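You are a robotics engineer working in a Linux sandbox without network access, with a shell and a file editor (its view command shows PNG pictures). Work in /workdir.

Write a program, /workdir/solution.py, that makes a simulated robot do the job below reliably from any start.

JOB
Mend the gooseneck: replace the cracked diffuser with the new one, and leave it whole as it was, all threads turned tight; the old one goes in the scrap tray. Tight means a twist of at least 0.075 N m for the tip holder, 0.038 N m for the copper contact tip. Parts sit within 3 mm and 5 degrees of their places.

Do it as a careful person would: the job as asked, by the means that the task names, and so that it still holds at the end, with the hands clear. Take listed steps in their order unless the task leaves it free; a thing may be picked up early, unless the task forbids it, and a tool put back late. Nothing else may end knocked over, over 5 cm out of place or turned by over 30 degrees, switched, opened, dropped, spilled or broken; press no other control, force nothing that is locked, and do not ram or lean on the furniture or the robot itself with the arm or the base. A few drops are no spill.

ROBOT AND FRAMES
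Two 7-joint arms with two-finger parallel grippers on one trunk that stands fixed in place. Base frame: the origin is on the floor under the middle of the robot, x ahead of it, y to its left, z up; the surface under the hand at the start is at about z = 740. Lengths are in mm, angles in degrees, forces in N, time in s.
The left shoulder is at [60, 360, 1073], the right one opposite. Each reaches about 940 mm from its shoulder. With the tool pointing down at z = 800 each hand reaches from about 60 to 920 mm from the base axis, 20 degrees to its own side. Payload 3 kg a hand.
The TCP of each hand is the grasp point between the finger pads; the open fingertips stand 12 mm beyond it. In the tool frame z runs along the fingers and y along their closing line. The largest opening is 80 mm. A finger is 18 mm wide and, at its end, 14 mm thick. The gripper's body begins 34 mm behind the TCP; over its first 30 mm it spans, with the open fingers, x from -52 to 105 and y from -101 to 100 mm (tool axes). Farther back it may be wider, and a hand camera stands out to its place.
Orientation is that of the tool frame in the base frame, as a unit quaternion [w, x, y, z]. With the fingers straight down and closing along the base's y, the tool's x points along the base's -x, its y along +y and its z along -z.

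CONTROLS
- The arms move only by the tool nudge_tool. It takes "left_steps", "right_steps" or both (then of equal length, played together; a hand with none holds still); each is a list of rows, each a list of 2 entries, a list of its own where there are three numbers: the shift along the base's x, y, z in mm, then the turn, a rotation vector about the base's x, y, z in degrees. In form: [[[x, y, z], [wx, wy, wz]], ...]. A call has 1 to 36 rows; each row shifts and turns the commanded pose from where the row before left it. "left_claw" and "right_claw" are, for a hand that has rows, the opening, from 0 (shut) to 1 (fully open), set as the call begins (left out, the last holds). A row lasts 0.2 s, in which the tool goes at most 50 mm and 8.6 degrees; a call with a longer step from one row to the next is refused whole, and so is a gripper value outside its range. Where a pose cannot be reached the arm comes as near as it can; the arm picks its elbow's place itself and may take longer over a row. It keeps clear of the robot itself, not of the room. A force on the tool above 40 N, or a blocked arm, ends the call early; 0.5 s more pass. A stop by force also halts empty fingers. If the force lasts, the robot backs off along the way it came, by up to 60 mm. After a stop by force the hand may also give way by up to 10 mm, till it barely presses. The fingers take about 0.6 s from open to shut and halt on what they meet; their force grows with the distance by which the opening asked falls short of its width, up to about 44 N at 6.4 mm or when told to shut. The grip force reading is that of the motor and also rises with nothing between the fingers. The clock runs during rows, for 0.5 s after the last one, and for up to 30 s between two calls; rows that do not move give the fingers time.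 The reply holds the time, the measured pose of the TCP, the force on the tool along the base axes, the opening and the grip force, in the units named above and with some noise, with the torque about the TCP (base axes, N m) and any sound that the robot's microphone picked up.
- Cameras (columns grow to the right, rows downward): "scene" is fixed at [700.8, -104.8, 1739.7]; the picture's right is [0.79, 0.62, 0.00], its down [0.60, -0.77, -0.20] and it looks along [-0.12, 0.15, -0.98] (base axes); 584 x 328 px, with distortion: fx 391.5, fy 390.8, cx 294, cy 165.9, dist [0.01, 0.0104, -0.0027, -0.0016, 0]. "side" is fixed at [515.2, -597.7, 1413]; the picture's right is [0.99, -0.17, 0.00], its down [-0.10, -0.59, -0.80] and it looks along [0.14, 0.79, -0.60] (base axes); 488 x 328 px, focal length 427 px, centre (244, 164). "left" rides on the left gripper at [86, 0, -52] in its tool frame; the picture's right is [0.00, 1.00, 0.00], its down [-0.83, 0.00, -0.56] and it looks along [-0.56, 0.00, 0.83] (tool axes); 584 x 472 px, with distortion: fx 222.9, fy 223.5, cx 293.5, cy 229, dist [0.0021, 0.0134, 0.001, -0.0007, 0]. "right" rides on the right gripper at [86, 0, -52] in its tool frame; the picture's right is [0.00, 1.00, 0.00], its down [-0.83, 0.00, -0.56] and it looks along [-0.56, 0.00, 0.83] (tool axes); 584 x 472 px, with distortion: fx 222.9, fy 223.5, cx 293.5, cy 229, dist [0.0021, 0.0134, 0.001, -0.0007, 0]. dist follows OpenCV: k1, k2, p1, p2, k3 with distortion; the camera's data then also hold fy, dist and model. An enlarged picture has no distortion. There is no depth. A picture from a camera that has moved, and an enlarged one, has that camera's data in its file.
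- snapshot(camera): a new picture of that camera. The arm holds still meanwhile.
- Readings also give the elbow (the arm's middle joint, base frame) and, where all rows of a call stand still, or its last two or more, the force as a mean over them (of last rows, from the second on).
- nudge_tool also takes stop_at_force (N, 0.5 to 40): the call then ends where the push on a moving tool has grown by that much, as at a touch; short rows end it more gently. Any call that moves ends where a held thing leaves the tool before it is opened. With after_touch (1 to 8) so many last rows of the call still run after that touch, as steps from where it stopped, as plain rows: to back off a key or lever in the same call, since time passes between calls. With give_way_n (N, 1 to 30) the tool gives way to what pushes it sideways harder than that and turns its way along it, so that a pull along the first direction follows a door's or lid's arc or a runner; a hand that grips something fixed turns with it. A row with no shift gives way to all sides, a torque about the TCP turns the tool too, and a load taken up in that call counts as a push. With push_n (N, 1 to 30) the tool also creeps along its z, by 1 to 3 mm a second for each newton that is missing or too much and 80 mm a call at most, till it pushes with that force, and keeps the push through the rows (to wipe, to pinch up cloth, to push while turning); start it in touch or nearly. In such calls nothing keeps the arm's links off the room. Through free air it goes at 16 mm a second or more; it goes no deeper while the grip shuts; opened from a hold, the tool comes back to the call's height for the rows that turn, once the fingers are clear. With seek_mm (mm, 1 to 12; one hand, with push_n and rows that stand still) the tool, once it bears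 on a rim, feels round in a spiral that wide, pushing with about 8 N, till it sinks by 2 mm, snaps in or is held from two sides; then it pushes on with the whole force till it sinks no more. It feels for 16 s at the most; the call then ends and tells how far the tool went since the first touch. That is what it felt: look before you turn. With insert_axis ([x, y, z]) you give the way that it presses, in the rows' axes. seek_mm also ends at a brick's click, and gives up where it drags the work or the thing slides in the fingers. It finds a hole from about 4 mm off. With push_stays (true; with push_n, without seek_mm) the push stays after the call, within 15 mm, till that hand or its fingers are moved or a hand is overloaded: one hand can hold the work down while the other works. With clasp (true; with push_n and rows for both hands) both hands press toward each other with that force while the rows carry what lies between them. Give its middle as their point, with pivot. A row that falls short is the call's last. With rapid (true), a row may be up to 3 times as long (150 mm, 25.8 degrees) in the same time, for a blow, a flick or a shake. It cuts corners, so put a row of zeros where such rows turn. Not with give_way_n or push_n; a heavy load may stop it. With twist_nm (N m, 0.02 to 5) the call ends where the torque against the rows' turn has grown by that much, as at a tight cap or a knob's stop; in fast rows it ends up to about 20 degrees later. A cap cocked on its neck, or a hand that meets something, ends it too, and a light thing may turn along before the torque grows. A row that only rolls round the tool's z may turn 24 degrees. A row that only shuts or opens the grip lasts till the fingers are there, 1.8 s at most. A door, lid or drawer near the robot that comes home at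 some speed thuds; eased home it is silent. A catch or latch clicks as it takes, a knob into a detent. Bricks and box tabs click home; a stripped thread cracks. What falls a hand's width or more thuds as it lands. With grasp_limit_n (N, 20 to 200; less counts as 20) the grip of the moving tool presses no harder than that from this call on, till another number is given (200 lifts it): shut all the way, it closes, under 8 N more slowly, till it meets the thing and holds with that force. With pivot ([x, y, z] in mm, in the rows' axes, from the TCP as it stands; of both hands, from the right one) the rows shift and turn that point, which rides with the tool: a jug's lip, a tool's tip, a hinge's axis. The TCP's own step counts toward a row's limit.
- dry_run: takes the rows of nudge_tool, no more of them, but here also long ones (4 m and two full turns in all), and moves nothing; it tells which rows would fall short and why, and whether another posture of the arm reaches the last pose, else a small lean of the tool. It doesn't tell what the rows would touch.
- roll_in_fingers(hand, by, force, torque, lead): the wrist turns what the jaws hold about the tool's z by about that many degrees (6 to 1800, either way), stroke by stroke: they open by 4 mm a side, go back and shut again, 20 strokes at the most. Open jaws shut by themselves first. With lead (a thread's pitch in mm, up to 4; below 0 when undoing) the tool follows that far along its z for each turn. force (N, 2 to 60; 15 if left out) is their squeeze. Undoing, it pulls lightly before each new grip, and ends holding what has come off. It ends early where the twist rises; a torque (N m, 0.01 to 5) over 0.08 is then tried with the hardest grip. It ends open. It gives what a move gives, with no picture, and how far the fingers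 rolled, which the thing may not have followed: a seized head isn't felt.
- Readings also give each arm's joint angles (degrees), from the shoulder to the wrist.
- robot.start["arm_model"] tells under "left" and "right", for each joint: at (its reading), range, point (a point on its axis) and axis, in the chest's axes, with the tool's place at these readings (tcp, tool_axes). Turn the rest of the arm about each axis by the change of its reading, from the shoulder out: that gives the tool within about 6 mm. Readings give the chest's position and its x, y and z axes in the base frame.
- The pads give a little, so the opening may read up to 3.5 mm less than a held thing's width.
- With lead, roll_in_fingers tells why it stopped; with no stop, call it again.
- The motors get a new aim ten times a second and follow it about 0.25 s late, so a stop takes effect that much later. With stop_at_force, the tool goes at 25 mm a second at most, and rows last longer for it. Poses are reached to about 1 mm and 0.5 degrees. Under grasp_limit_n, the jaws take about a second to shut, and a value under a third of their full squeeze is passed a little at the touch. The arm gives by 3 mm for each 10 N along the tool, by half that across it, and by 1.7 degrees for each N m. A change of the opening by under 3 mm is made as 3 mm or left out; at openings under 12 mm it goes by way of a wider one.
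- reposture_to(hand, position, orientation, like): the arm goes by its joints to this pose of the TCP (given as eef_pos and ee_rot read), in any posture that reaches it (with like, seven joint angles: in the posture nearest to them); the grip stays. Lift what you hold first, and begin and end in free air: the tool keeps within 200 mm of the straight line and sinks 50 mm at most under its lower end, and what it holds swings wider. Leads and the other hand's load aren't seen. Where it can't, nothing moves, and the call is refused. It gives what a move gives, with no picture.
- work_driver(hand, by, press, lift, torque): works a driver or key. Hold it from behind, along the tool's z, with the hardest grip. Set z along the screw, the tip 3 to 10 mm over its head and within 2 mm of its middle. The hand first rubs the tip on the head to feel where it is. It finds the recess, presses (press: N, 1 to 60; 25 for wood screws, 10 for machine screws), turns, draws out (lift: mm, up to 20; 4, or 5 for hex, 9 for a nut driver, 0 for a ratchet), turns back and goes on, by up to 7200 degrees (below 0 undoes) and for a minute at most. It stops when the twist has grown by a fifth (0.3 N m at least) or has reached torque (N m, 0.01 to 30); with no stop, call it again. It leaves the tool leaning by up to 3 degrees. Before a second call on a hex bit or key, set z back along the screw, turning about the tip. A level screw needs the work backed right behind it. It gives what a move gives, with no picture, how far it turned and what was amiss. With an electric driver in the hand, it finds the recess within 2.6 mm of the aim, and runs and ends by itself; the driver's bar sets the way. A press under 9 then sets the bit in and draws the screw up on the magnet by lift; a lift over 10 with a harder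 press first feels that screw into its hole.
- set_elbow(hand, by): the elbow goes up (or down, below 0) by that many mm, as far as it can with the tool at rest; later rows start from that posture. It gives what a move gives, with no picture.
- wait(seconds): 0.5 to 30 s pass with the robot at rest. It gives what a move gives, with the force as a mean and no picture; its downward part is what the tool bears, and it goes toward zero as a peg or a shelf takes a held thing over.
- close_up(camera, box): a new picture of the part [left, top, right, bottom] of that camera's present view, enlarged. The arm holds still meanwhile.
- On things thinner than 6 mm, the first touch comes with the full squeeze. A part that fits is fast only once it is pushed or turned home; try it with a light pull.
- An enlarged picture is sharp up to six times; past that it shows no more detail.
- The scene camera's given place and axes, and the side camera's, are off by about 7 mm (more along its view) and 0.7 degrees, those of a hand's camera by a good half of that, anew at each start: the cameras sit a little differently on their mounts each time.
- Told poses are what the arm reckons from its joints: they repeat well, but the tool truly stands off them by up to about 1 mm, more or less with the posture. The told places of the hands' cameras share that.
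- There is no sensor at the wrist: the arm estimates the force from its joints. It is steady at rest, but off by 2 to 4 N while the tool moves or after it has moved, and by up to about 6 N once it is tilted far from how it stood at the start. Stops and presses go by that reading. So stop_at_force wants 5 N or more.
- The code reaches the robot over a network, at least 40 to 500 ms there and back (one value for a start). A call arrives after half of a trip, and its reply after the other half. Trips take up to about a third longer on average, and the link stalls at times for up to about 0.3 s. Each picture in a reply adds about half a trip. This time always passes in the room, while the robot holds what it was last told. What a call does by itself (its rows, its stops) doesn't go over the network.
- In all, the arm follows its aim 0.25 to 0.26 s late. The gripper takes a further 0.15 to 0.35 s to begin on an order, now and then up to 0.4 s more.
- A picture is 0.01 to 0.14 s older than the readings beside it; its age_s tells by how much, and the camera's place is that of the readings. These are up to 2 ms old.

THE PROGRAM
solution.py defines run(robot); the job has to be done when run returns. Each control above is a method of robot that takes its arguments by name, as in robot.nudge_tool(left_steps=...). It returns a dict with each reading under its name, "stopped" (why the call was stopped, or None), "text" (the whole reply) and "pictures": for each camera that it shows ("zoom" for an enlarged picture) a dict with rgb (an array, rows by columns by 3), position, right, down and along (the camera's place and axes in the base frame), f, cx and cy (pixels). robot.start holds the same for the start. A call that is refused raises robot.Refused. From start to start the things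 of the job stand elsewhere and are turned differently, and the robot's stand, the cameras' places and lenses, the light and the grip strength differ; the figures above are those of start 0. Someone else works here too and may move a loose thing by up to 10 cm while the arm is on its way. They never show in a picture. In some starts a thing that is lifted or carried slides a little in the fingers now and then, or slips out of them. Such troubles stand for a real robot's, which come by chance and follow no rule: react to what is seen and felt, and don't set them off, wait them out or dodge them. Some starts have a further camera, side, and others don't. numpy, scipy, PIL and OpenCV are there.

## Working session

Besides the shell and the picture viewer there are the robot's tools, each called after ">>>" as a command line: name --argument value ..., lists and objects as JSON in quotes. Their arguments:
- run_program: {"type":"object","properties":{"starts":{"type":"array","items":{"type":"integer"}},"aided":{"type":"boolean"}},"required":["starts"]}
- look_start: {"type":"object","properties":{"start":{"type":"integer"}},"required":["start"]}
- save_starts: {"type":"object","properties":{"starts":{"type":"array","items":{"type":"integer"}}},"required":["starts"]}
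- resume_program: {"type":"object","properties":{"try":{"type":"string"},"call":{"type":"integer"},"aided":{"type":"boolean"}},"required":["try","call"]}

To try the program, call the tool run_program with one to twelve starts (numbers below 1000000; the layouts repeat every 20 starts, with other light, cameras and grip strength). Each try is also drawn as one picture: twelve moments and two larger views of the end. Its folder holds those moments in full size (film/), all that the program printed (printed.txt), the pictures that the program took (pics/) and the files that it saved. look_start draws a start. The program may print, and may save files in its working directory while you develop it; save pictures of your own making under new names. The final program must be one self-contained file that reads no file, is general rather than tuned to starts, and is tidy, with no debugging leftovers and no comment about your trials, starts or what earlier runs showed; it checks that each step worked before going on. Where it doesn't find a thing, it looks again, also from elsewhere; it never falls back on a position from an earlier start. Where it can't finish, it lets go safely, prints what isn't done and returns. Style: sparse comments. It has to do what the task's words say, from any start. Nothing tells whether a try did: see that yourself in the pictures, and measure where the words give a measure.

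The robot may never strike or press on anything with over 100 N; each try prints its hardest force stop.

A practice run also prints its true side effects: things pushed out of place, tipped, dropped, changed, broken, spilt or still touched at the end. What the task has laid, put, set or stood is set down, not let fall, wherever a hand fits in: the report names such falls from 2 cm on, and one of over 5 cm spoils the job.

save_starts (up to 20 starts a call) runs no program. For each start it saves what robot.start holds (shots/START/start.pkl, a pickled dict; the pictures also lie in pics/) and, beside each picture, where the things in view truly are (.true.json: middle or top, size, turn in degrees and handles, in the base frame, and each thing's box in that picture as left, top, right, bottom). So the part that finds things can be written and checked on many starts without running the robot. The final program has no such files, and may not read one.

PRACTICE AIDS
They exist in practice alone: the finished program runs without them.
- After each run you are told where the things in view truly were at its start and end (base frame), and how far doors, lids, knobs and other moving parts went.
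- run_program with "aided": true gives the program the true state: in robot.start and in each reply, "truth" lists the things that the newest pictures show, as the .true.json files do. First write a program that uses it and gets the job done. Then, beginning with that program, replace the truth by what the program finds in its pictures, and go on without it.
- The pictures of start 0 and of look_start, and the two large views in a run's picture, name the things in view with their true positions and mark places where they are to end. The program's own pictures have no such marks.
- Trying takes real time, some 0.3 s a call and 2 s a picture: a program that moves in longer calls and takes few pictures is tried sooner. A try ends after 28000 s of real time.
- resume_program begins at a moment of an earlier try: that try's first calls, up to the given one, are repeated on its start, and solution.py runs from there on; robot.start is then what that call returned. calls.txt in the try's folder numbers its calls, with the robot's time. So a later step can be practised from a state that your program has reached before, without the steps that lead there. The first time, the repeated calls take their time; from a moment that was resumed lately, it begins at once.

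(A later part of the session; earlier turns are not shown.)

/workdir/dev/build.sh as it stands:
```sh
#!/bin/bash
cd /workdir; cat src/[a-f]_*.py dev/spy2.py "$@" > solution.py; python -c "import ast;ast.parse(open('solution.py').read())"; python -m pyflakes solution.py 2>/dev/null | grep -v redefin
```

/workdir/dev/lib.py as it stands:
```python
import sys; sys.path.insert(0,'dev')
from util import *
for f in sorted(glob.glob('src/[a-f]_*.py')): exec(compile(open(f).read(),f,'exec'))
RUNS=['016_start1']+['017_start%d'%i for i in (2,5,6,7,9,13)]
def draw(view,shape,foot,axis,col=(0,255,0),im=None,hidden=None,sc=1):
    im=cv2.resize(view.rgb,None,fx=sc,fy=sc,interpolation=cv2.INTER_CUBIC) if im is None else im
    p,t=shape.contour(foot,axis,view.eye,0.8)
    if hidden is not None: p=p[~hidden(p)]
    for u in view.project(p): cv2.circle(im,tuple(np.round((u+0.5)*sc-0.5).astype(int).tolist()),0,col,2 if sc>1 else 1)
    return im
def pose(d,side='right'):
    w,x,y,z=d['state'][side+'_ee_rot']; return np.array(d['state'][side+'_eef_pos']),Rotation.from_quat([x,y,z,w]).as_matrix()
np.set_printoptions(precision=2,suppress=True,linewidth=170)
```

```bash
cd /workdir && (python dev/mock.py 0 20 0.15 > /tmp/m1.txt 2>&1 & python dev/mock.py 20 40 0.15 > /tmp/m2.txt 2>&1; wait); cat /tmp/m1.txt /tmp/m2.txt | sed 's/array//g' | cut -c1-420 | grep -v "OK .*\[\] $"; cat /tmp/m1.txt /tmp/m2.txt | grep -c OK
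```

```text
1 OK 711 drops 4 ['the tip holder is not to be had straight in the fingers'] 
numpy/_core/fromnumeric.py:3860: RuntimeWarning: Mean of empty slice.
  return _methods._mean(a, axis=axis, dtype=dtype,
numpy/_core/_methods.py:136: RuntimeWarning: invalid value encountered in divide
  ret = um.true_divide(
3 FAIL 261 drops 2 ['Not done: screw the tip holder tight; tighten the contact tip; push the nozzle home; see that the cracked diffuser is still in the tray.', 'the fingers missed the tip holder'] {'nozzle': (([ -75.  , -325.  ,  740.57]), ([0., 0., 1.])), 'tip holder': (([ 83.93,  62.41, 750.36]), ([ 0.96,  0.26, -0.13])), 'cracked diffuser': (([ 20.  , 270.  , 744.57]), ([0., 0., 1.])), 'new diffuser': (([  0. ,   
7 FAIL 239 drops 4 ['Not done: put the cracked diffuser in the scrap tray; fit the new diffuser; screw the tip holder tight; tighten the contact tip; push the nozzle home; see that the cracked diffuser is still in the tray.', 'no hand can get at the new diffuser', 'the fingers missed the cracked diffuser'] {'nozzle': (([ -86.03, -144.25,  753.45]), ([ 0.84, -0.54,  0.  ])), 'tip holder': (([-58.13, -69.01, 750.36]), 
9 FAIL 229 drops 4 ['Not done: push the nozzle home; see that the cracked diffuser is still in the tray.', 'no hand can get at the nozzle'] {'nozzle': (([-43.37, -27.46, 753.45]), ([ 0.94, -0.33,  0.  ])), 'tip holder': (([  0. ,   0. , 879.5]), ([0., 0., 1.])), 'cracked diffuser': (([ 20.  , 270.  , 744.57]), ([0., 0., 1.])), 'new diffuser': (([  0. ,   0. , 855.5]), ([0., 0., 1.]))}
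13 FAIL 610 drops 4 ['Not done: put the cracked diffuser in the scrap tray; see that the cracked diffuser is still in the tray.', 'the fingers missed the cracked diffuser'] {'nozzle': (([  0.,   0., 837.]), ([0., 0., 1.])), 'tip holder': (([  0. ,   0. , 879.5]), ([0., 0., 1.])), 'cracked diffuser': (([ 34.83,  23.57, 749.95]), ([1.  , 0.09, 0.  ])), 'new diffuser': (([  0. ,   0. , 855.5]), ([0., 0., 1.]))}
14 FAIL 196 drops 4 ['Not done: put the cracked diffuser in the scrap tray; fit the new diffuser; screw the tip holder tight; tighten the contact tip; push the nozzle home; see that the cracked diffuser is still in the tray.', 'no hand can get at the cracked diffuser', 'no hand can get at the new diffuser'] {'nozzle': (([  0.99, -97.04, 753.45]), ([0.02, 1.  , 0.  ])), 'tip holder': (([-66.14, -37.71, 750.36]), ([-0.
17 FAIL 330 drops 4 ['Not done: screw the tip holder tight; tighten the contact tip; push the nozzle home; see that the cracked diffuser is still in the tray.', 'the fingers missed the tip holder'] {'nozzle': (([-100.  , -250.  ,  740.57]), ([0., 0., 1.])), 'tip holder': (([-17.99, -22.33, 750.36]), ([ 0.67, -0.73, -0.13])), 'cracked diffuser': (([ 20.  , 270.  , 744.57]), ([0., 0., 1.])), 'new diffuser': (([  0. ,  
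20 FAIL 313 drops 4 ['Not done: screw the tip holder tight; tighten the contact tip; push the nozzle home; see that the cracked diffuser is still in the tray.', 'the fingers missed the tip holder'] {'nozzle': (([ -75.  , -200.  ,  740.57]), ([0., 0., 1.])), 'tip holder': (([ 18.42,  -8.51, 758.36]), ([ 0.46,  0.88, -0.13])), 'cracked diffuser': (([ 27.55, 279.  , 753.95]), ([-0.64, -0.77,  0.  ])), 'new diffuser': ((
22 OK 327 drops 4 ['Not done: put the cracked diffuser in the scrap tray.', 'no hand can get at the cracked diffuser'] 
27 FAIL 279 drops 4 ['Not done: screw the tip holder tight; tighten the contact tip; push the nozzle home; see that the cracked diffuser is still in the tray.', 'the fingers missed the tip holder'] {'nozzle': (([-100.  , -200.  ,  740.57]), ([0., 0., 1.])), 'tip holder': (([ 60.43,  89.02, 758.36]), ([-0.99,  0.05, -0.13])), 'cracked diffuser': (([ 20.  , 270.  , 744.57]), ([0., 0., 1.])), 'new diffuser': (([  0. ,  
28 FAIL 427 drops 4 ['Not done: put the cracked diffuser in the scrap tray; see that the cracked diffuser is still in the tray.', 'no hand can get at the cracked diffuser'] {'nozzle': (([  0.,   0., 837.]), ([0., 0., 1.])), 'tip holder': (([  0. ,   0. , 879.5]), ([0., 0., 1.])), 'cracked diffuser': (([ 42.58,  19.89, 772.07]), ([-0., -0., -1.])), 'new diffuser': (([  0. ,   0. , 855.5]), ([0., 0., 1.]))}
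32 FAIL 175 drops 4 ['Not done: screw the tip holder tight; tighten the contact tip; push the nozzle home; see that the cracked diffuser is still in the tray.', 'no hand can get at the tip holder'] {'nozzle': (([ 39.61,  13.08, 761.45]), ([0.08, 1.  , 0.  ])), 'tip holder': (([ 32.15,  48.56, 758.36]), ([ 0.55, -0.83, -0.13])), 'cracked diffuser': (([ 31.57, 267.96, 753.95]), ([-0.98,  0.17,  0.  ])), 'new diffuser':
numpy/_core/fromnumeric.py:3860: RuntimeWarning: Mean of empty slice.
  return _methods._mean(a, axis=axis, dtype=dtype,
numpy/_core/_methods.py:136: RuntimeWarning: invalid value encountered in divide
  ret = um.true_divide(
37 FAIL 515 drops 4 ['Not done: put the cracked diffuser in the scrap tray; see that the cracked diffuser is still in the tray.', 'the fingers missed the cracked diffuser'] {'nozzle': (([  0.,   0., 837.]), ([0., 0., 1.])), 'tip holder': (([  0. ,   0. , 879.5]), ([0., 0., 1.])), 'cracked diffuser': (([-48.15,  77.77, 757.95]), ([ 0.46, -0.89,  0.  ])), 'new diffuser': (([  0. ,   0. , 855.5]), ([0., 0., 1.]))}
38 OK 699 drops 4 ['the new diffuser is not to be had straight in the fingers'] 
29
```

```bash
cd /workdir && dev/build.sh && rm -rf runs/021_*/pics
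```

```text
(no output)
```

>>> run_program --starts '[23,24,28,30,31,32,34,35,36,37,38,39]' --aided true

```text
start 23: the program ran to its end; ended at 496 s after 249 calls; force stops 0; side effects: none; picture: runs/022_start23/film.png
truly, at the start (base frame, mm): new diffuser middle [696.0, -172.0, 752.0], turned -63.0 degrees; copper contact tip middle [710.0, -10.0, 906.0], turned -90.0 degrees; copper gas nozzle middle [710.0, -10.0, 879.0], turned -90.0 degrees; scrap tray inside top [730.0, 260.0, 744.0], turned -90.0 degrees
truly, at the end (base frame, mm): new diffuser middle [710.0, -10.0, 867.0], turned -82.0 degrees; tip holder middle [419.0, 70.0, 748.0], turned 90.0 degrees; copper contact tip middle [436.0, 71.0, 746.0], turned 90.0 degrees; copper gas nozzle middle [506.0, -89.0, 753.0], turned -129.0 degrees; cracked diffuser middle [728.0, 259.0, 756.0], turned -91.0 degrees; scrap tray inside top [730.0, 260.0, 744.0], turned -90.0 degrees
[45] the nozzle slipped out of the fingers
[66] the nozzle slipped out of the fingers
[83] the tip holder slipped out of the fingers
[158] no hand can get at the tip holder
[168] no hand can get at the tip holder
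[178] no hand can get at the tip holder
[188] no hand can get at the tip holder
[198] no hand can get at the tip holder
[208] no hand can get at the tip holder
[218] no hand can get at the tip holder
[228] no hand can get at the tip holder
[238] no hand can get at the tip holder
[248] no hand can get at the tip holder
[249] Not done: screw the tip holder tight; tighten the contact tip; push the nozzle home; see that the cracked diffuser is still in the tray.

start 24: the program ran to its end; ended at 518 s after 217 calls; force stops 0; side effects: none; picture: runs/022_start24/film.png
truly, at the start (base frame, mm): new diffuser middle [801.0, -158.0, 752.0], turned -151.0 degrees; copper contact tip middle [660.0, -60.0, 906.0], turned -90.0 degrees; copper gas nozzle middle [660.0, -60.0, 879.0], turned -90.0 degrees; scrap tray inside top [680.0, 210.0, 744.0], turned -90.0 degrees; scrap tray middle [680.0, 210.0, 755.0], turned -90.0 degrees; spare parts carton middle [840.0, -390.0, 755.0], turned -98.0 degrees
truly, at the end (base frame, mm): new diffuser middle [660.0, -60.0, 867.0], turned -159.0 degrees; copper gas nozzle middle [661.0, -60.0, 879.0], turned -90.0 degrees; cracked diffuser middle [678.0, 209.0, 756.0], turned -90.0 degrees; scrap tray inside top [680.0, 210.0, 744.0], turned -90.0 degrees
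[217] The gooseneck is mended.

start 28: the program ran to its end; ended at 523 s after 215 calls; force stops 0; side effects: none; picture: runs/022_start28/film.png
truly, at the start (base frame, mm): new diffuser middle [805.0, -206.0, 752.0], turned 79.0 degrees; copper contact tip middle [660.0, -60.0, 906.0], turned -90.0 degrees; copper gas nozzle middle [660.0, -60.0, 879.0], turned -90.0 degrees; scrap tray inside top [680.0, 210.0, 744.0], turned -90.0 degrees; scrap tray middle [680.0, 210.0, 755.0], turned -90.0 degrees
truly, at the end (base frame, mm): new diffuser middle [660.0, -60.0, 867.0], turned 67.0 degrees; copper contact tip middle [660.0, -60.0, 906.0], turned -88.0 degrees; copper gas nozzle middle [660.0, -60.0, 879.0], turned -90.0 degrees; cracked diffuser middle [679.0, 211.0, 756.0], turned -90.0 degrees; scrap tray inside top [680.0, 210.0, 744.0], turned -90.0 degrees
[115] no hand can get at the new diffuser
[215] The gooseneck is mended.

start 30: the program ran to its end; ended at 573 s after 242 calls; force stops 0; side effects: none; picture: runs/022_start30/film.png
truly, at the start (base frame, mm): new diffuser middle [637.0, -243.0, 752.0], turned 176.0 degrees; tip holder middle [660.0, -160.0, 888.0], turned -90.0 degrees; copper contact tip middle [660.0, -160.0, 906.0], turned -90.0 degrees; copper gas nozzle middle [660.0, -160.0, 879.0], turned -90.0 degrees; scrap tray inside top [680.0, 110.0, 744.0], turned -90.0 degrees; scrap tray middle [680.0, 110.0, 755.0], turned -90.0 degrees
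truly, at the end (base frame, mm): new diffuser middle [660.0, -160.0, 867.0], turned 135.0 degrees; tip holder middle [660.0, -160.0, 888.0], turned 167.0 degrees; copper contact tip middle [660.0, -160.0, 906.0], turned 167.0 degrees; copper gas nozzle middle [661.0, -160.0, 879.0], turned -85.0 degrees; cracked diffuser middle [679.0, 111.0, 756.0], turned -90.0 degrees; scrap tray inside top [680.0, 110.0, 744.0], turned -90.0 degrees
[137] the tip holder slipped out of the fingers
[242] The gooseneck is mended.

start 31: the program ran to its end; ended at 534 s after 194 calls; force stops 0; side effects: none; picture: runs/022_start31/film.png
truly, at the start (base frame, mm): new diffuser middle [753.0, -219.0, 752.0], turned -122.0 degrees; copper gas nozzle middle [710.0, -10.0, 879.0], turned -90.0 degrees; scrap tray inside top [730.0, 260.0, 744.0], turned -90.0 degrees
truly, at the end (base frame, mm): new diffuser middle [710.0, -10.0, 867.0], turned -143.0 degrees; copper gas nozzle middle [711.0, -10.0, 879.0], turned -91.0 degrees; cracked diffuser middle [728.0, 259.0, 756.0], turned -90.0 degrees; scrap tray inside top [730.0, 260.0, 744.0], turned -90.0 degrees
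[194] The gooseneck is mended.

start 32: the program ran to its end; ended at 522 s after 202 calls; force stops 0; side effects: none; picture: runs/022_start32/film.png
truly, at the start (base frame, mm): new diffuser middle [746.0, -129.0, 752.0], turned -165.0 degrees; copper contact tip middle [660.0, -10.0, 906.0], turned -90.0 degrees; copper gas nozzle middle [660.0, -10.0, 879.0], turned -90.0 degrees; scrap tray inside top [680.0, 260.0, 744.0], turned -90.0 degrees; scrap tray middle [680.0, 260.0, 755.0], turned -90.0 degrees
truly, at the end (base frame, mm): new diffuser middle [660.0, -10.0, 867.0], turned -162.0 degrees; copper gas nozzle middle [660.0, -10.0, 879.0], turned -90.0 degrees; cracked diffuser middle [679.0, 259.0, 756.0], turned -90.0 degrees; scrap tray inside top [680.0, 260.0, 744.0], turned -90.0 degrees
[202] The gooseneck is mended.

start 34: the program ran to its end; ended at 572 s after 229 calls; force stops 0; side effects: none; picture: runs/022_start34/film.png
truly, at the start (base frame, mm): new diffuser middle [768.0, -255.0, 752.0], turned -155.0 degrees; copper gas nozzle middle [710.0, -110.0, 879.0], turned -90.0 degrees; scrap tray inside top [730.0, 160.0, 744.0], turned -90.0 degrees
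truly, at the end (base frame, mm): new diffuser middle [710.0, -110.0, 867.0], turned -162.0 degrees; copper gas nozzle middle [710.0, -110.0, 879.0], turned -90.0 degrees; cracked diffuser middle [728.0, 160.0, 756.0], turned -29.0 degrees; scrap tray inside top [730.0, 160.0, 744.0], turned -90.0 degrees
[229] The gooseneck is mended.

start 35: the program ran to its end; ended at 569 s after 215 calls; force stops 0; side effects: none; picture: runs/022_start35/film.png
truly, at the start (base frame, mm): new diffuser middle [714.0, -184.0, 752.0], turned -167.0 degrees; copper contact tip middle [710.0, -110.0, 906.0], turned -90.0 degrees; copper gas nozzle middle [710.0, -110.0, 879.0], turned -90.0 degrees; scrap tray inside top [730.0, 160.0, 744.0], turned -90.0 degrees; scrap tray middle [730.0, 160.0, 755.0], turned -90.0 degrees
truly, at the end (base frame, mm): new diffuser middle [710.0, -109.0, 867.0], turned -114.0 degrees; copper gas nozzle middle [710.0, -110.0, 879.0], turned -90.0 degrees; cracked diffuser middle [729.0, 159.0, 756.0], turned -29.0 degrees; scrap tray inside top [730.0, 160.0, 744.0], turned -90.0 degrees
[215] The gooseneck is mended.

start 36: the program ran to its end; ended at 558 s after 219 calls; force stops 0; side effects: none; picture: runs/022_start36/film.png
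truly, at the start (base frame, mm): new diffuser middle [804.0, -94.0, 752.0], turned -153.0 degrees; copper contact tip middle [660.0, -60.0, 906.0], turned -90.0 degrees; copper gas nozzle middle [660.0, -60.0, 879.0], turned -90.0 degrees; scrap tray inside top [680.0, 210.0, 744.0], turned -90.0 degrees; scrap tray middle [680.0, 210.0, 755.0], turned -90.0 degrees; spare parts carton middle [840.0, -390.0, 755.0], turned -98.0 degrees
truly, at the end (base frame, mm): new diffuser middle [660.0, -60.0, 867.0], turned 0.0 degrees; copper gas nozzle middle [660.0, -60.0, 879.0], turned -85.0 degrees; cracked diffuser middle [679.0, 209.0, 756.0], turned -90.0 degrees; scrap tray inside top [680.0, 210.0, 744.0], turned -90.0 degrees
[219] The gooseneck is mended.

start 37: the program ran to its end; ended at 652 s after 289 calls; force stops 0; side effects: none; picture: runs/022_start37/film.png
truly, at the start (base frame, mm): new diffuser middle [614.0, -52.0, 752.0], turned 121.0 degrees; copper contact tip middle [660.0, 40.0, 906.0], turned -90.0 degrees; copper gas nozzle middle [660.0, 40.0, 879.0], turned -90.0 degrees; scrap tray inside top [680.0, 310.0, 744.0], turned -90.0 degrees; spare parts carton middle [840.0, -290.0, 755.0], turned -98.0 degrees
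truly, at the end (base frame, mm): new diffuser middle [660.0, 41.0, 867.0], turned 91.0 degrees; copper gas nozzle middle [660.0, 40.0, 879.0], turned 58.0 degrees; cracked diffuser middle [678.0, 310.0, 756.0], turned -91.0 degrees; scrap tray inside top [680.0, 310.0, 744.0], turned -90.0 degrees
[222] the nozzle slipped out of the fingers
[289] The gooseneck is mended.

start 38: the program ran to its end; ended at 617 s after 284 calls; force stops 1, the hardest at 40 N; side effects: none; picture: runs/022_start38/film.png
truly, at the start (base frame, mm): new diffuser middle [745.0, -296.0, 752.0], turned 92.0 degrees; copper contact tip middle [660.0, -60.0, 906.0], turned -90.0 degrees; copper gas nozzle middle [660.0, -60.0, 879.0], turned -90.0 degrees; scrap tray inside top [680.0, 210.0, 744.0], turned -90.0 degrees
truly, at the end (base frame, mm): new diffuser middle [660.0, -60.0, 867.0], turned 81.0 degrees; copper gas nozzle middle [660.0, -60.0, 879.0], turned 117.0 degrees; cracked diffuser middle [679.0, 210.0, 756.0], turned -91.0 degrees; scrap tray inside top [680.0, 210.0, 744.0], turned -90.0 degrees
[68] the right arm was stopped or fell short
[212] the nozzle slipped out of the fingers
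[234] the right arm was stopped or fell short
[284] The gooseneck is mended.

start 39: the program ran to its end; ended at 729 s after 520 calls; force stops 0; side effects: none; picture: runs/022_start39/film.png
truly, at the start (base frame, mm): new diffuser middle [505.0, -207.0, 752.0], turned -76.0 degrees; copper contact tip middle [660.0, 40.0, 906.0], turned -90.0 degrees; copper gas nozzle middle [660.0, 40.0, 879.0], turned -90.0 degrees; scrap tray inside top [680.0, 310.0, 744.0], turned -90.0 degrees; scrap tray middle [680.0, 310.0, 755.0], turned -90.0 degrees; spare parts carton middle [840.0, -290.0, 755.0], turned -98.0 degrees
truly, at the end (base frame, mm): new diffuser middle [407.0, -247.0, 752.0], turned -89.0 degrees; tip holder middle [736.0, -110.0, 749.0], turned 110.0 degrees; copper contact tip middle [736.0, -110.0, 767.0], turned 110.0 degrees; copper gas nozzle middle [585.0, -159.0, 782.0], turned -70.0 degrees; cracked diffuser middle [681.0, 311.0, 756.0], turned -90.0 degrees; scrap tray inside top [680.0, 310.0, 744.0], turned -90.0 degrees
[175] the new diffuser slipped out of the fingers
[257] the right arm was stopped or fell short
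[259] the right arm was stopped or fell short
[261] the right arm was stopped or fell short
[263] the right arm was stopped or fell short
[265] the right arm was stopped or fell short
[374] the new diffuser is not to be had straight in the fingers
[420] the right arm was stopped or fell short
[421] the right arm was stopped or fell short
[519] the right arm was stopped or fell short
[520] Not done: fit the new diffuser; screw the tip holder tight; tighten the contact tip; push the nozzle home; see that the cracked diffuser is still in the tray.
```

```bash
cd /workdir && cat > dev/lg.sh <<'E'
#!/bin/bash
# usage: lg.sh run from to  : compact log between call numbers
awk -v a=$2 -v b=$3 '{ if (match($0,/^  [0-9]+ /)) n=$1+0; if (n>=a && n<=b) print }' /workdir/runs/$1/log.txt | grep -v -e ' dry every' -e '^      fit@' | sed -e 's/np.float64//g; s/array//g; s/nudg //; s/the commanded pose is now the measured one//; s/  */ /g; s/\([0-9]\.[0-9][0-9]\)[0-9]*/\1/g; s/tint \[[^]]*\]//; s/stopped in row/row/; s/(right hand)//; s/(left hand)//' | cut -c1-${4:-170}
E
chmod +x dev/lg.sh; for r in runs/022_*; do grep -H -B3 "slipped" $r/log.txt | grep -E "nudg" | sed 's/runs.022_//; s/.log.txt//; s/  */ /g' | cut -c1-130; done; dev/lg.sh 022_start39 175 270 | grep -v "force=8" | head -120 | awk 'NR<45'
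```

```text
start23- 43 t73 nudg r [711.2, -11.6, 914.2] y-0.1 p0.1 F[0.2, 0.6, -4.0] w25.7 g45 heard: pop
start23- 44 t75 nudg r [710.4, -10.8, 961.1] y-0.1 p0.2 F[1.3, -0.3, -2.3] w0.0 g35 stopped in row 6 (right hand): the held thing 
start23- 64 t104 nudg r [534.2, -136.9, 1005.0] y30.1 p1.3 F[0.6, -0.5, 0.7] w25.0 g45 
start23- 65 t106 nudg r [533.8, -135.3, 847.5] y30.1 p0.9 F[0.6, -0.3, 0.7] w0.0 g32 heard: thud | stopped in row 6 (right hand): 
start23- 81 t254 nudg r [710.7, -10.8, 923.8] y-120.7 p0.3 F[-0.3, -0.8, -2.7] w13.4 g45 
start23- 82 t256 nudg r [710.9, -10.7, 1005.6] y-120.5 p0.3 F[-0.8, -0.1, 0.5] w0.0 g3 heard: thud | stopped in row 2 (right hand)
start30- 135 t313 nudg r [511.1, -234.2, 774.9] y19.7 p-0.7 F[-0.3, 0.1, -1.1] w13.5 g42 
start30- 136 t315 nudg r [510.8, -234.0, 960.2] y19.8 p-0.5 F[0.2, 0.5, -0.9] w0.0 g33 heard: thud | stopped in row 6 (right hand)
start37- 220 t548 nudg r [558.4, -210.3, 1005.2] y20.1 p0.1 F[0.9, -1.6, -1.7] w25.6 g43 
start37- 221 t549 nudg r [599.7, -107.3, 1006.0] y12.0 p-0.0 F[0.1, -0.9, -2.1] w0.0 g31 heard: thud | stopped in row 4 (right han
start38- 210 t513 nudg r [613.2, -408.8, 818.7] y0.1 p-0.1 F[-0.3, 0.1, -0.3] w25.3 g43 
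start38- 211 t515 nudg r [612.6, -409.3, 933.9] y-0.0 p-0.2 F[-0.3, 0.8, 0.8] w0.0 g29 stopped in row 5 (right hand): the held thi
start39- 173 t311 nudg r [504.1, -207.5, 775.2] y30.0 p0.0 F[-0.2, -0.8, -0.7] w17.5 g42 
start39- 174 t313 nudg r [503.5, -207.2, 941.4] y30.0 p0.2 F[-0.5, 0.7, -1.5] w0.0 g32 stopped in row 6 (right hand): the held thi
 175 t314 wait r conds=0.5 [503.6, -207.1, 941.5] y30.0 p0.1 F[-0.5, 0.6, -1.3] w0.0 g32 
!!! the new diffuser slipped out of the fingers
 176 t315 r [503.9, -207.3, 1004.8] y30.0 p0.1 F[-1.5, -0.8, -1.4] w0.0 g31 
 177 t318 wait r conds=2.0 [503.7, -207.3, 1004.6] y30.0 p0.1 F[-0.7, -0.8, -0.6] w0.0 g31 
 178 t319 r _claw=1.0 [484.7, -213.8, 1099.8] y19.0 p0.0 F[-1.3, -0.5, -1.7] w79.9 g0 
 REC new diffuser False 0.58  foot_h 17.2 TRUE [407.0, -247.0, 752.0] tilt 0
 REC new diffuser True 0.71  foot_h 7.7 TRUE [407.0, -247.0, 752.0] tilt 0
 182 t323 r _claw=1.0 [835.4, -318.0, 1003.4] y3.3 p-0.1 F[-1.4, -0.1, -0.4] w79.9 g0 
 REC new diffuser True 0.69  foot_h 8.8 TRUE [407.0, -247.0, 752.0] tilt 0
 184 t324 r _claw=1.0 [835.0, -315.5, 1005.6] y2.7 p0.2 F[-0.5, 0.7, 0.4] w79.9 g0 
 REC new diffuser True 0.65  foot_h 9.4 TRUE [407.0, -247.0, 752.0] tilt 0
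 WAY right new diffuser (([ 854.55, -314.7 , 754.66]), -6.31, 16, (47.5))
 187 t326 r _claw=0.59 [854.1, -313.5, 1004.7] y-5.8 p15.8 F[-1.5, 0.3, -1.5] w48.0 g0 
 188 t328 r [854.9, -315.7, 786.4] y-6.3 p15.9 F[-2.8, 0.4, -0.5] w48.0 g0 
 REC new diffuser False 0.36 tint 0 foot_h 11.1 TRUE [407.0, -247.0, 752.0] tilt 0
 190 t331 wait r conds=2.0 [854.8, -315.7, 786.2] y-6.3 p15.9 F[-2.5, 0.0, -0.2] w48.0 g0 
 191 t333 r [855.1, -315.9, 1004.7] y-6.8 p16.0 F[-0.8, -1.4, -1.3] w48.0 g0 
 192 t334 r _claw=1.0 [814.6, -316.7, 1099.7] y3.6 p0.3 F[-0.4, -0.2, 0.0] w79.9 g0 
 REC new diffuser True 0.64  foot_h 8.2 TRUE [407.0, -247.0, 752.0] tilt 0
 195 t336 r _claw=1.0 [805.8, -312.4, 1005.0] y3.6 p-0.2 F[-0.6, -1.5, -2.1] w79.9 g0 
 REC new diffuser True 0.63  foot_h 8.6 TRUE [407.0, -247.0, 752.0] tilt 0
 WAY right new diffuser (([ 849.65, -308.5 , 754.47]), 82.99, 16, (42.76))
 198 t340 r _claw=0.53 [849.1, -308.0, 1004.9] y83.0 p16.0 F[-1.2, 1.0, -1.6] w43.0 g0 
 199 t342 r [850.4, -308.8, 787.0] y82.9 p16.0 F[-1.0, 1.1, -0.1] w43.0 g0 
 REC new diffuser False 0.21 tint 0 foot_h 9.3 TRUE [407.0, -247.0, 752.0] tilt 0
 201 t345 wait r conds=2.0 [850.3, -309.0, 787.0] y83.0 p16.0 F[-1.7, 0.5, -0.4] w43.0 g0 
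 202 t347 r [850.0, -308.4, 1003.6] y83.0 p16.0 F[-3.1, -0.2, -2.6] w43.0 g0 
 203 t350 r _claw=1.0 [814.1, -317.7, 1100.3] y3.4 p0.2 F[0.2, 0.5, -0.6] w79.9 g0 
 REC new diffuser True 0.63  foot_h 9.5 TRUE [407.0, -247.0, 752.0] tilt 0
 206 t352 r _claw=1.0 [806.0, -312.7, 1004.3] y3.6 p0.0 F[-0.8, -0.4, 1.2] w79.9 g0 
 REC new diffuser True 0.62  foot_h 8.5 TRUE [407.0, -247.0, 752.0] tilt 0
 WAY right new diffuser (([ 849.44, -308.32, 755.29]), 83.14, 32, (42.76))
 209 t356 r _claw=0.53 [848.9, -308.1, 1004.6] y83.0 p31.8 F[-1.6, 2.7, -0.7] w43.0 g0 
 210 t358 r [849.1, -307.5, 786.4] y83.1 p32.0 F[-2.3, 2.2, -2.3] w43.0 g0 
 REC new diffuser False 0.13 tint 0 foot_h 8.6 TRUE [407.0, -247.0, 752.0] tilt 0
 212 t361 wait r conds=2.0 [849.1, -307.7, 786.6] y83.1 p32.0 F[-2.1, 1.5, -2.5] w43.0 g0 
 213 t363 r [848.8, -308.0, 1004.1] y83.2 p31.8 F[-2.6, 0.9, -2.7] w43.0 g0 
 214 t366 r _claw=1.0 [814.7, -317.3, 1100.0] y3.1 p0.2 F[-1.1, 1.7, -0.9] w79.9 g0 
 REC new diffuser True 0.64  foot_h 8.0 TRUE [407.0, -247.0, 752.0] tilt 0
 217 t368 r _claw=1.0 [805.4, -312.0, 1005.5] y3.7 p0.0 F[-1.5, -0.6, 0.6] w79.9 g0 
 REC new diffuser True 0.63  foot_h 8.8 TRUE [407.0, -247.0, 752.0] tilt 0
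 WAY right new diffuser (([ 848.82, -314.46, 754.62]), 63.03, 16, (49.66))
 220 t372 r _claw=0.62 [849.0, -314.3, 1004.3] y63.2 p16.1 F[-1.5, 0.2, -0.5] w49.9 g0 
 221 t374 r [848.5, -314.1, 785.7] y63.1 p16.0 F[-0.1, -0.9, -0.2] w49.9 g0 
```

```bash
cd /workdir && dev/lg.sh 022_start23 44 66 | grep -E "REC|WAY|HELD|w2[0-9]|!!!" | cut -c1-140; dev/lg.sh 022_start23 66 160 | grep -E "REC (tip|noz)|WAY.*(tip|noz)|!!!" | cut -c1-120;  echo; dev/lg.sh 022_start38 66 72 300; dev/lg.sh 022_start38 212 250 300| grep -E "REC|WAY|HELD|!!!|stop|reach|row"; echo; dev/lg.sh 022_start28 104 120 200| grep -E "REC|WAY|!!!|dry"
```

```text
!!! the nozzle slipped out of the fingers
 REC nozzle True 0.92  foot_h 110.4 TRUE [710.0, -11.0, 892.0] tilt 1
 WAY right nozzle (([710.26, -11.19, 908.77]), -70, 0, 49.7)
 REC nozzle True 0.90  foot_h 110.0 TRUE [710.0, -11.0, 892.0] tilt 1
 56 t93 r _claw=0.0 [711.0, -10.4, 908.9] y-70.0 p0.0 F[-1.5, -0.7, -0.7] w25.2 g46 
 57 t95 r [710.8, -10.4, 928.9] y-70.0 p0.0 F[-0.1, -0.7, -1.1] w25.0 g45 
 58 t97 r [710.8, -10.0, 986.3] y-70.0 p0.0 F[-0.2, -1.2, -2.7] w25.0 g44 
 59 t99 r [710.6, -10.2, 1005.7] y-70.0 p0.0 F[0.8, -0.6, -0.9] w25.0 g45 
 60 t102 r [535.4, -134.6, 1006.1] y30.1 p-0.2 F[0.1, -0.7, 1.0] w25.0 g45 
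 HELD nozzle True [-0.54 -0.44 58.74] lean 1.2 foot-post [-174.71 -124.29 206.96] TRUE [536.0, -134.0, 989.0] tilt 1
 WAY right nozzle (([ 534.02, -136.15, 799.21]), 30, (1.0), 43.0)
 64 t104 r [534.2, -136.9, 1005.0] y30.1 p1.3 F[0.6, -0.5, 0.7] w25.0 g45 
!!! the nozzle slipped out of the fingers
!!! the nozzle slipped out of the fingers
 REC nozzle True 0.85  foot_h 13.5 TRUE [506.0, -89.0, 753.0] tilt 90
 REC nozzle True 0.85  foot_h 12.9 TRUE [506.0, -89.0, 753.0] tilt 90
 WAY right tip holder (([710.57, -10.48, 895.4 ]), 30, 0, 39)
 REC tip holder True 0.90  foot_h 139.6 TRUE [710.0, -10.0, 888.0] tilt 0
!!! the tip holder slipped out of the fingers
 REC tip holder False 0.53  foot_h 140.0 TRUE [419.0, 70.0, 748.0] tilt 97
 REC tip holder True 0.72  foot_h 14.7 TRUE [419.0, 70.0, 748.0] tilt 97
 REC tip holder True 0.69  foot_h 14.5 TRUE [419.0, 70.0, 748.0] tilt 97
 REC tip holder False 0.58  foot_h 28.0 TRUE [419.0, 70.0, 748.0] tilt 97
 REC tip holder False 0.53  foot_h 138.5 TRUE [419.0, 70.0, 748.0] tilt 97
 REC tip holder True 0.74  foot_h 9.1 TRUE [419.0, 70.0, 748.0] tilt 97
 REC tip holder False 0.59  foot_h 28.3 TRUE [419.0, 70.0, 748.0] tilt 97
 WAY right tip holder None
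 WAY left tip holder None
!!! no hand can get at the tip holder
 REC tip holder False 0.57  foot_h 28.7 TRUE [419.0, 70.0, 748.0] tilt 97

 WAY right nozzle (([ 558.55, -335.66, 803.89]), 0, (1.0), 39.1)
 67 t92 r [558.5, -334.6, 1005.7] y-0.0 p0.7 F[0.4, -0.4, -1.2] w21.1 g43 
 68 t94 r [557.7, -335.4, 830.2] y-0.0 p0.9 F[-0.1, 0.5, 0.9] w21.1 g42 row 7 : the force on the tool passed its limit at 40 N (the readings are from after the stop); 
!!! the right arm was stopped or fell short
 69 t96 r [557.9, -336.1, 1005.7] y-0.0 p0.8 F[-0.7, -0.8, -1.0] w21.1 g43 
 70 t97 r [560.0, -334.3, 1005.1] y0.0 p-0.2 F[-1.2, -0.6, -0.3] w21.1 g43 
 HELD nozzle True [-1.14 2.83 71.24] lean 0.1 foot-post [ -99.29 -271.9 193.36] TRUE [560.0, -333.0, 958.0] tilt 3
 WAY right nozzle (([ 558.63, -335.18, 812.27]), -20, (0.0), 39.1)
!!! the nozzle slipped out of the fingers
 REC nozzle True 0.88  foot_h 13.1 TRUE [623.0, -362.0, 753.0] tilt 90
 REC nozzle True 0.90  foot_h 12.9 TRUE [623.0, -362.0, 753.0] tilt 90
 WAY right nozzle (([ 624.51, -351.83, 756.45]), 72.98, -40, (49.76))
 REC nozzle True 0.87  foot_h 12.5 TRUE [623.0, -362.0, 753.0] tilt 90
 HELD nozzle True [36.76 0.37 36.56] lean 50.2 foot-post [ -60.98 -231.08 228.29] TRUE [630.0, -286.0, 996.0] tilt 49
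 WAY right nozzle (([ 630.68, -285.44, 792.26]), 10, (50.0), 42.9)
 234 t546 r [631.4, -285.0, 937.4] y10.1 p49.3 F[-1.3, 0.8, -1.0] w24.8 g43 right hand out of reach, approached as far as the arm can: row 3 (row 3: joint 6 at its end (1 is at the shoulder); short by 10.0 mm and 1.0 degrees)
!!! the right arm was stopped or fell short
 HELD nozzle True [36.44 0.62 36.91] lean 50.2 foot-post [ -60.29 -231.89 228.66] TRUE [630.0, -286.0, 996.0] tilt 49
 WAY right nozzle (([ 630.14, -283.94, 792.27]), -10, (50.0), 42.8)
 242 t557 r force=6.0 [630.9, -284.2, 793.0] y-10.5 p50.0 F[-0.9, 0.6, 0.6] w24.8 g43 row 8 : TOUCH; 
 REC nozzle False 0.00 tint 0 foot_h 12.9 TRUE [636.0, -285.0, 782.0] tilt 0
 REC nozzle True 0.90  foot_h 1.0 TRUE [636.0, -285.0, 782.0] tilt 0
 REC nozzle True 0.91  foot_h 1.3 TRUE [636.0, -285.0, 782.0] tilt 0
 WAY right nozzle (([ 634.16, -285.05, 799.82]), 10, 0, 49.7)

 REC new diffuser True 0.93  foot_h -0.6 TRUE [805.0, -206.0, 752.0] tilt 0
 WAY right new diffuser (([ 805.21, -204.11, 755.95]), 50, 0, 42.8)
 REC new diffuser False 0.09 tint 0 foot_h -0.8 TRUE [810.0, -276.0, 752.0] tilt 0
 REC new diffuser True 0.61  foot_h 15.5 TRUE [811.0, -293.0, 752.0] tilt 0
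 REC new diffuser False 0.48  foot_h 17.7 TRUE [811.0, -293.0, 752.0] tilt 0
 WAY right new diffuser None
 WAY left new diffuser None
!!! no hand can get at the new diffuser
 REC new diffuser False 0.50  foot_h 18.1 TRUE [811.0, -293.0, 752.0] tilt 0
 REC new diffuser True 0.93  foot_h -0.5 TRUE [811.0, -293.0, 752.0] tilt 0
```

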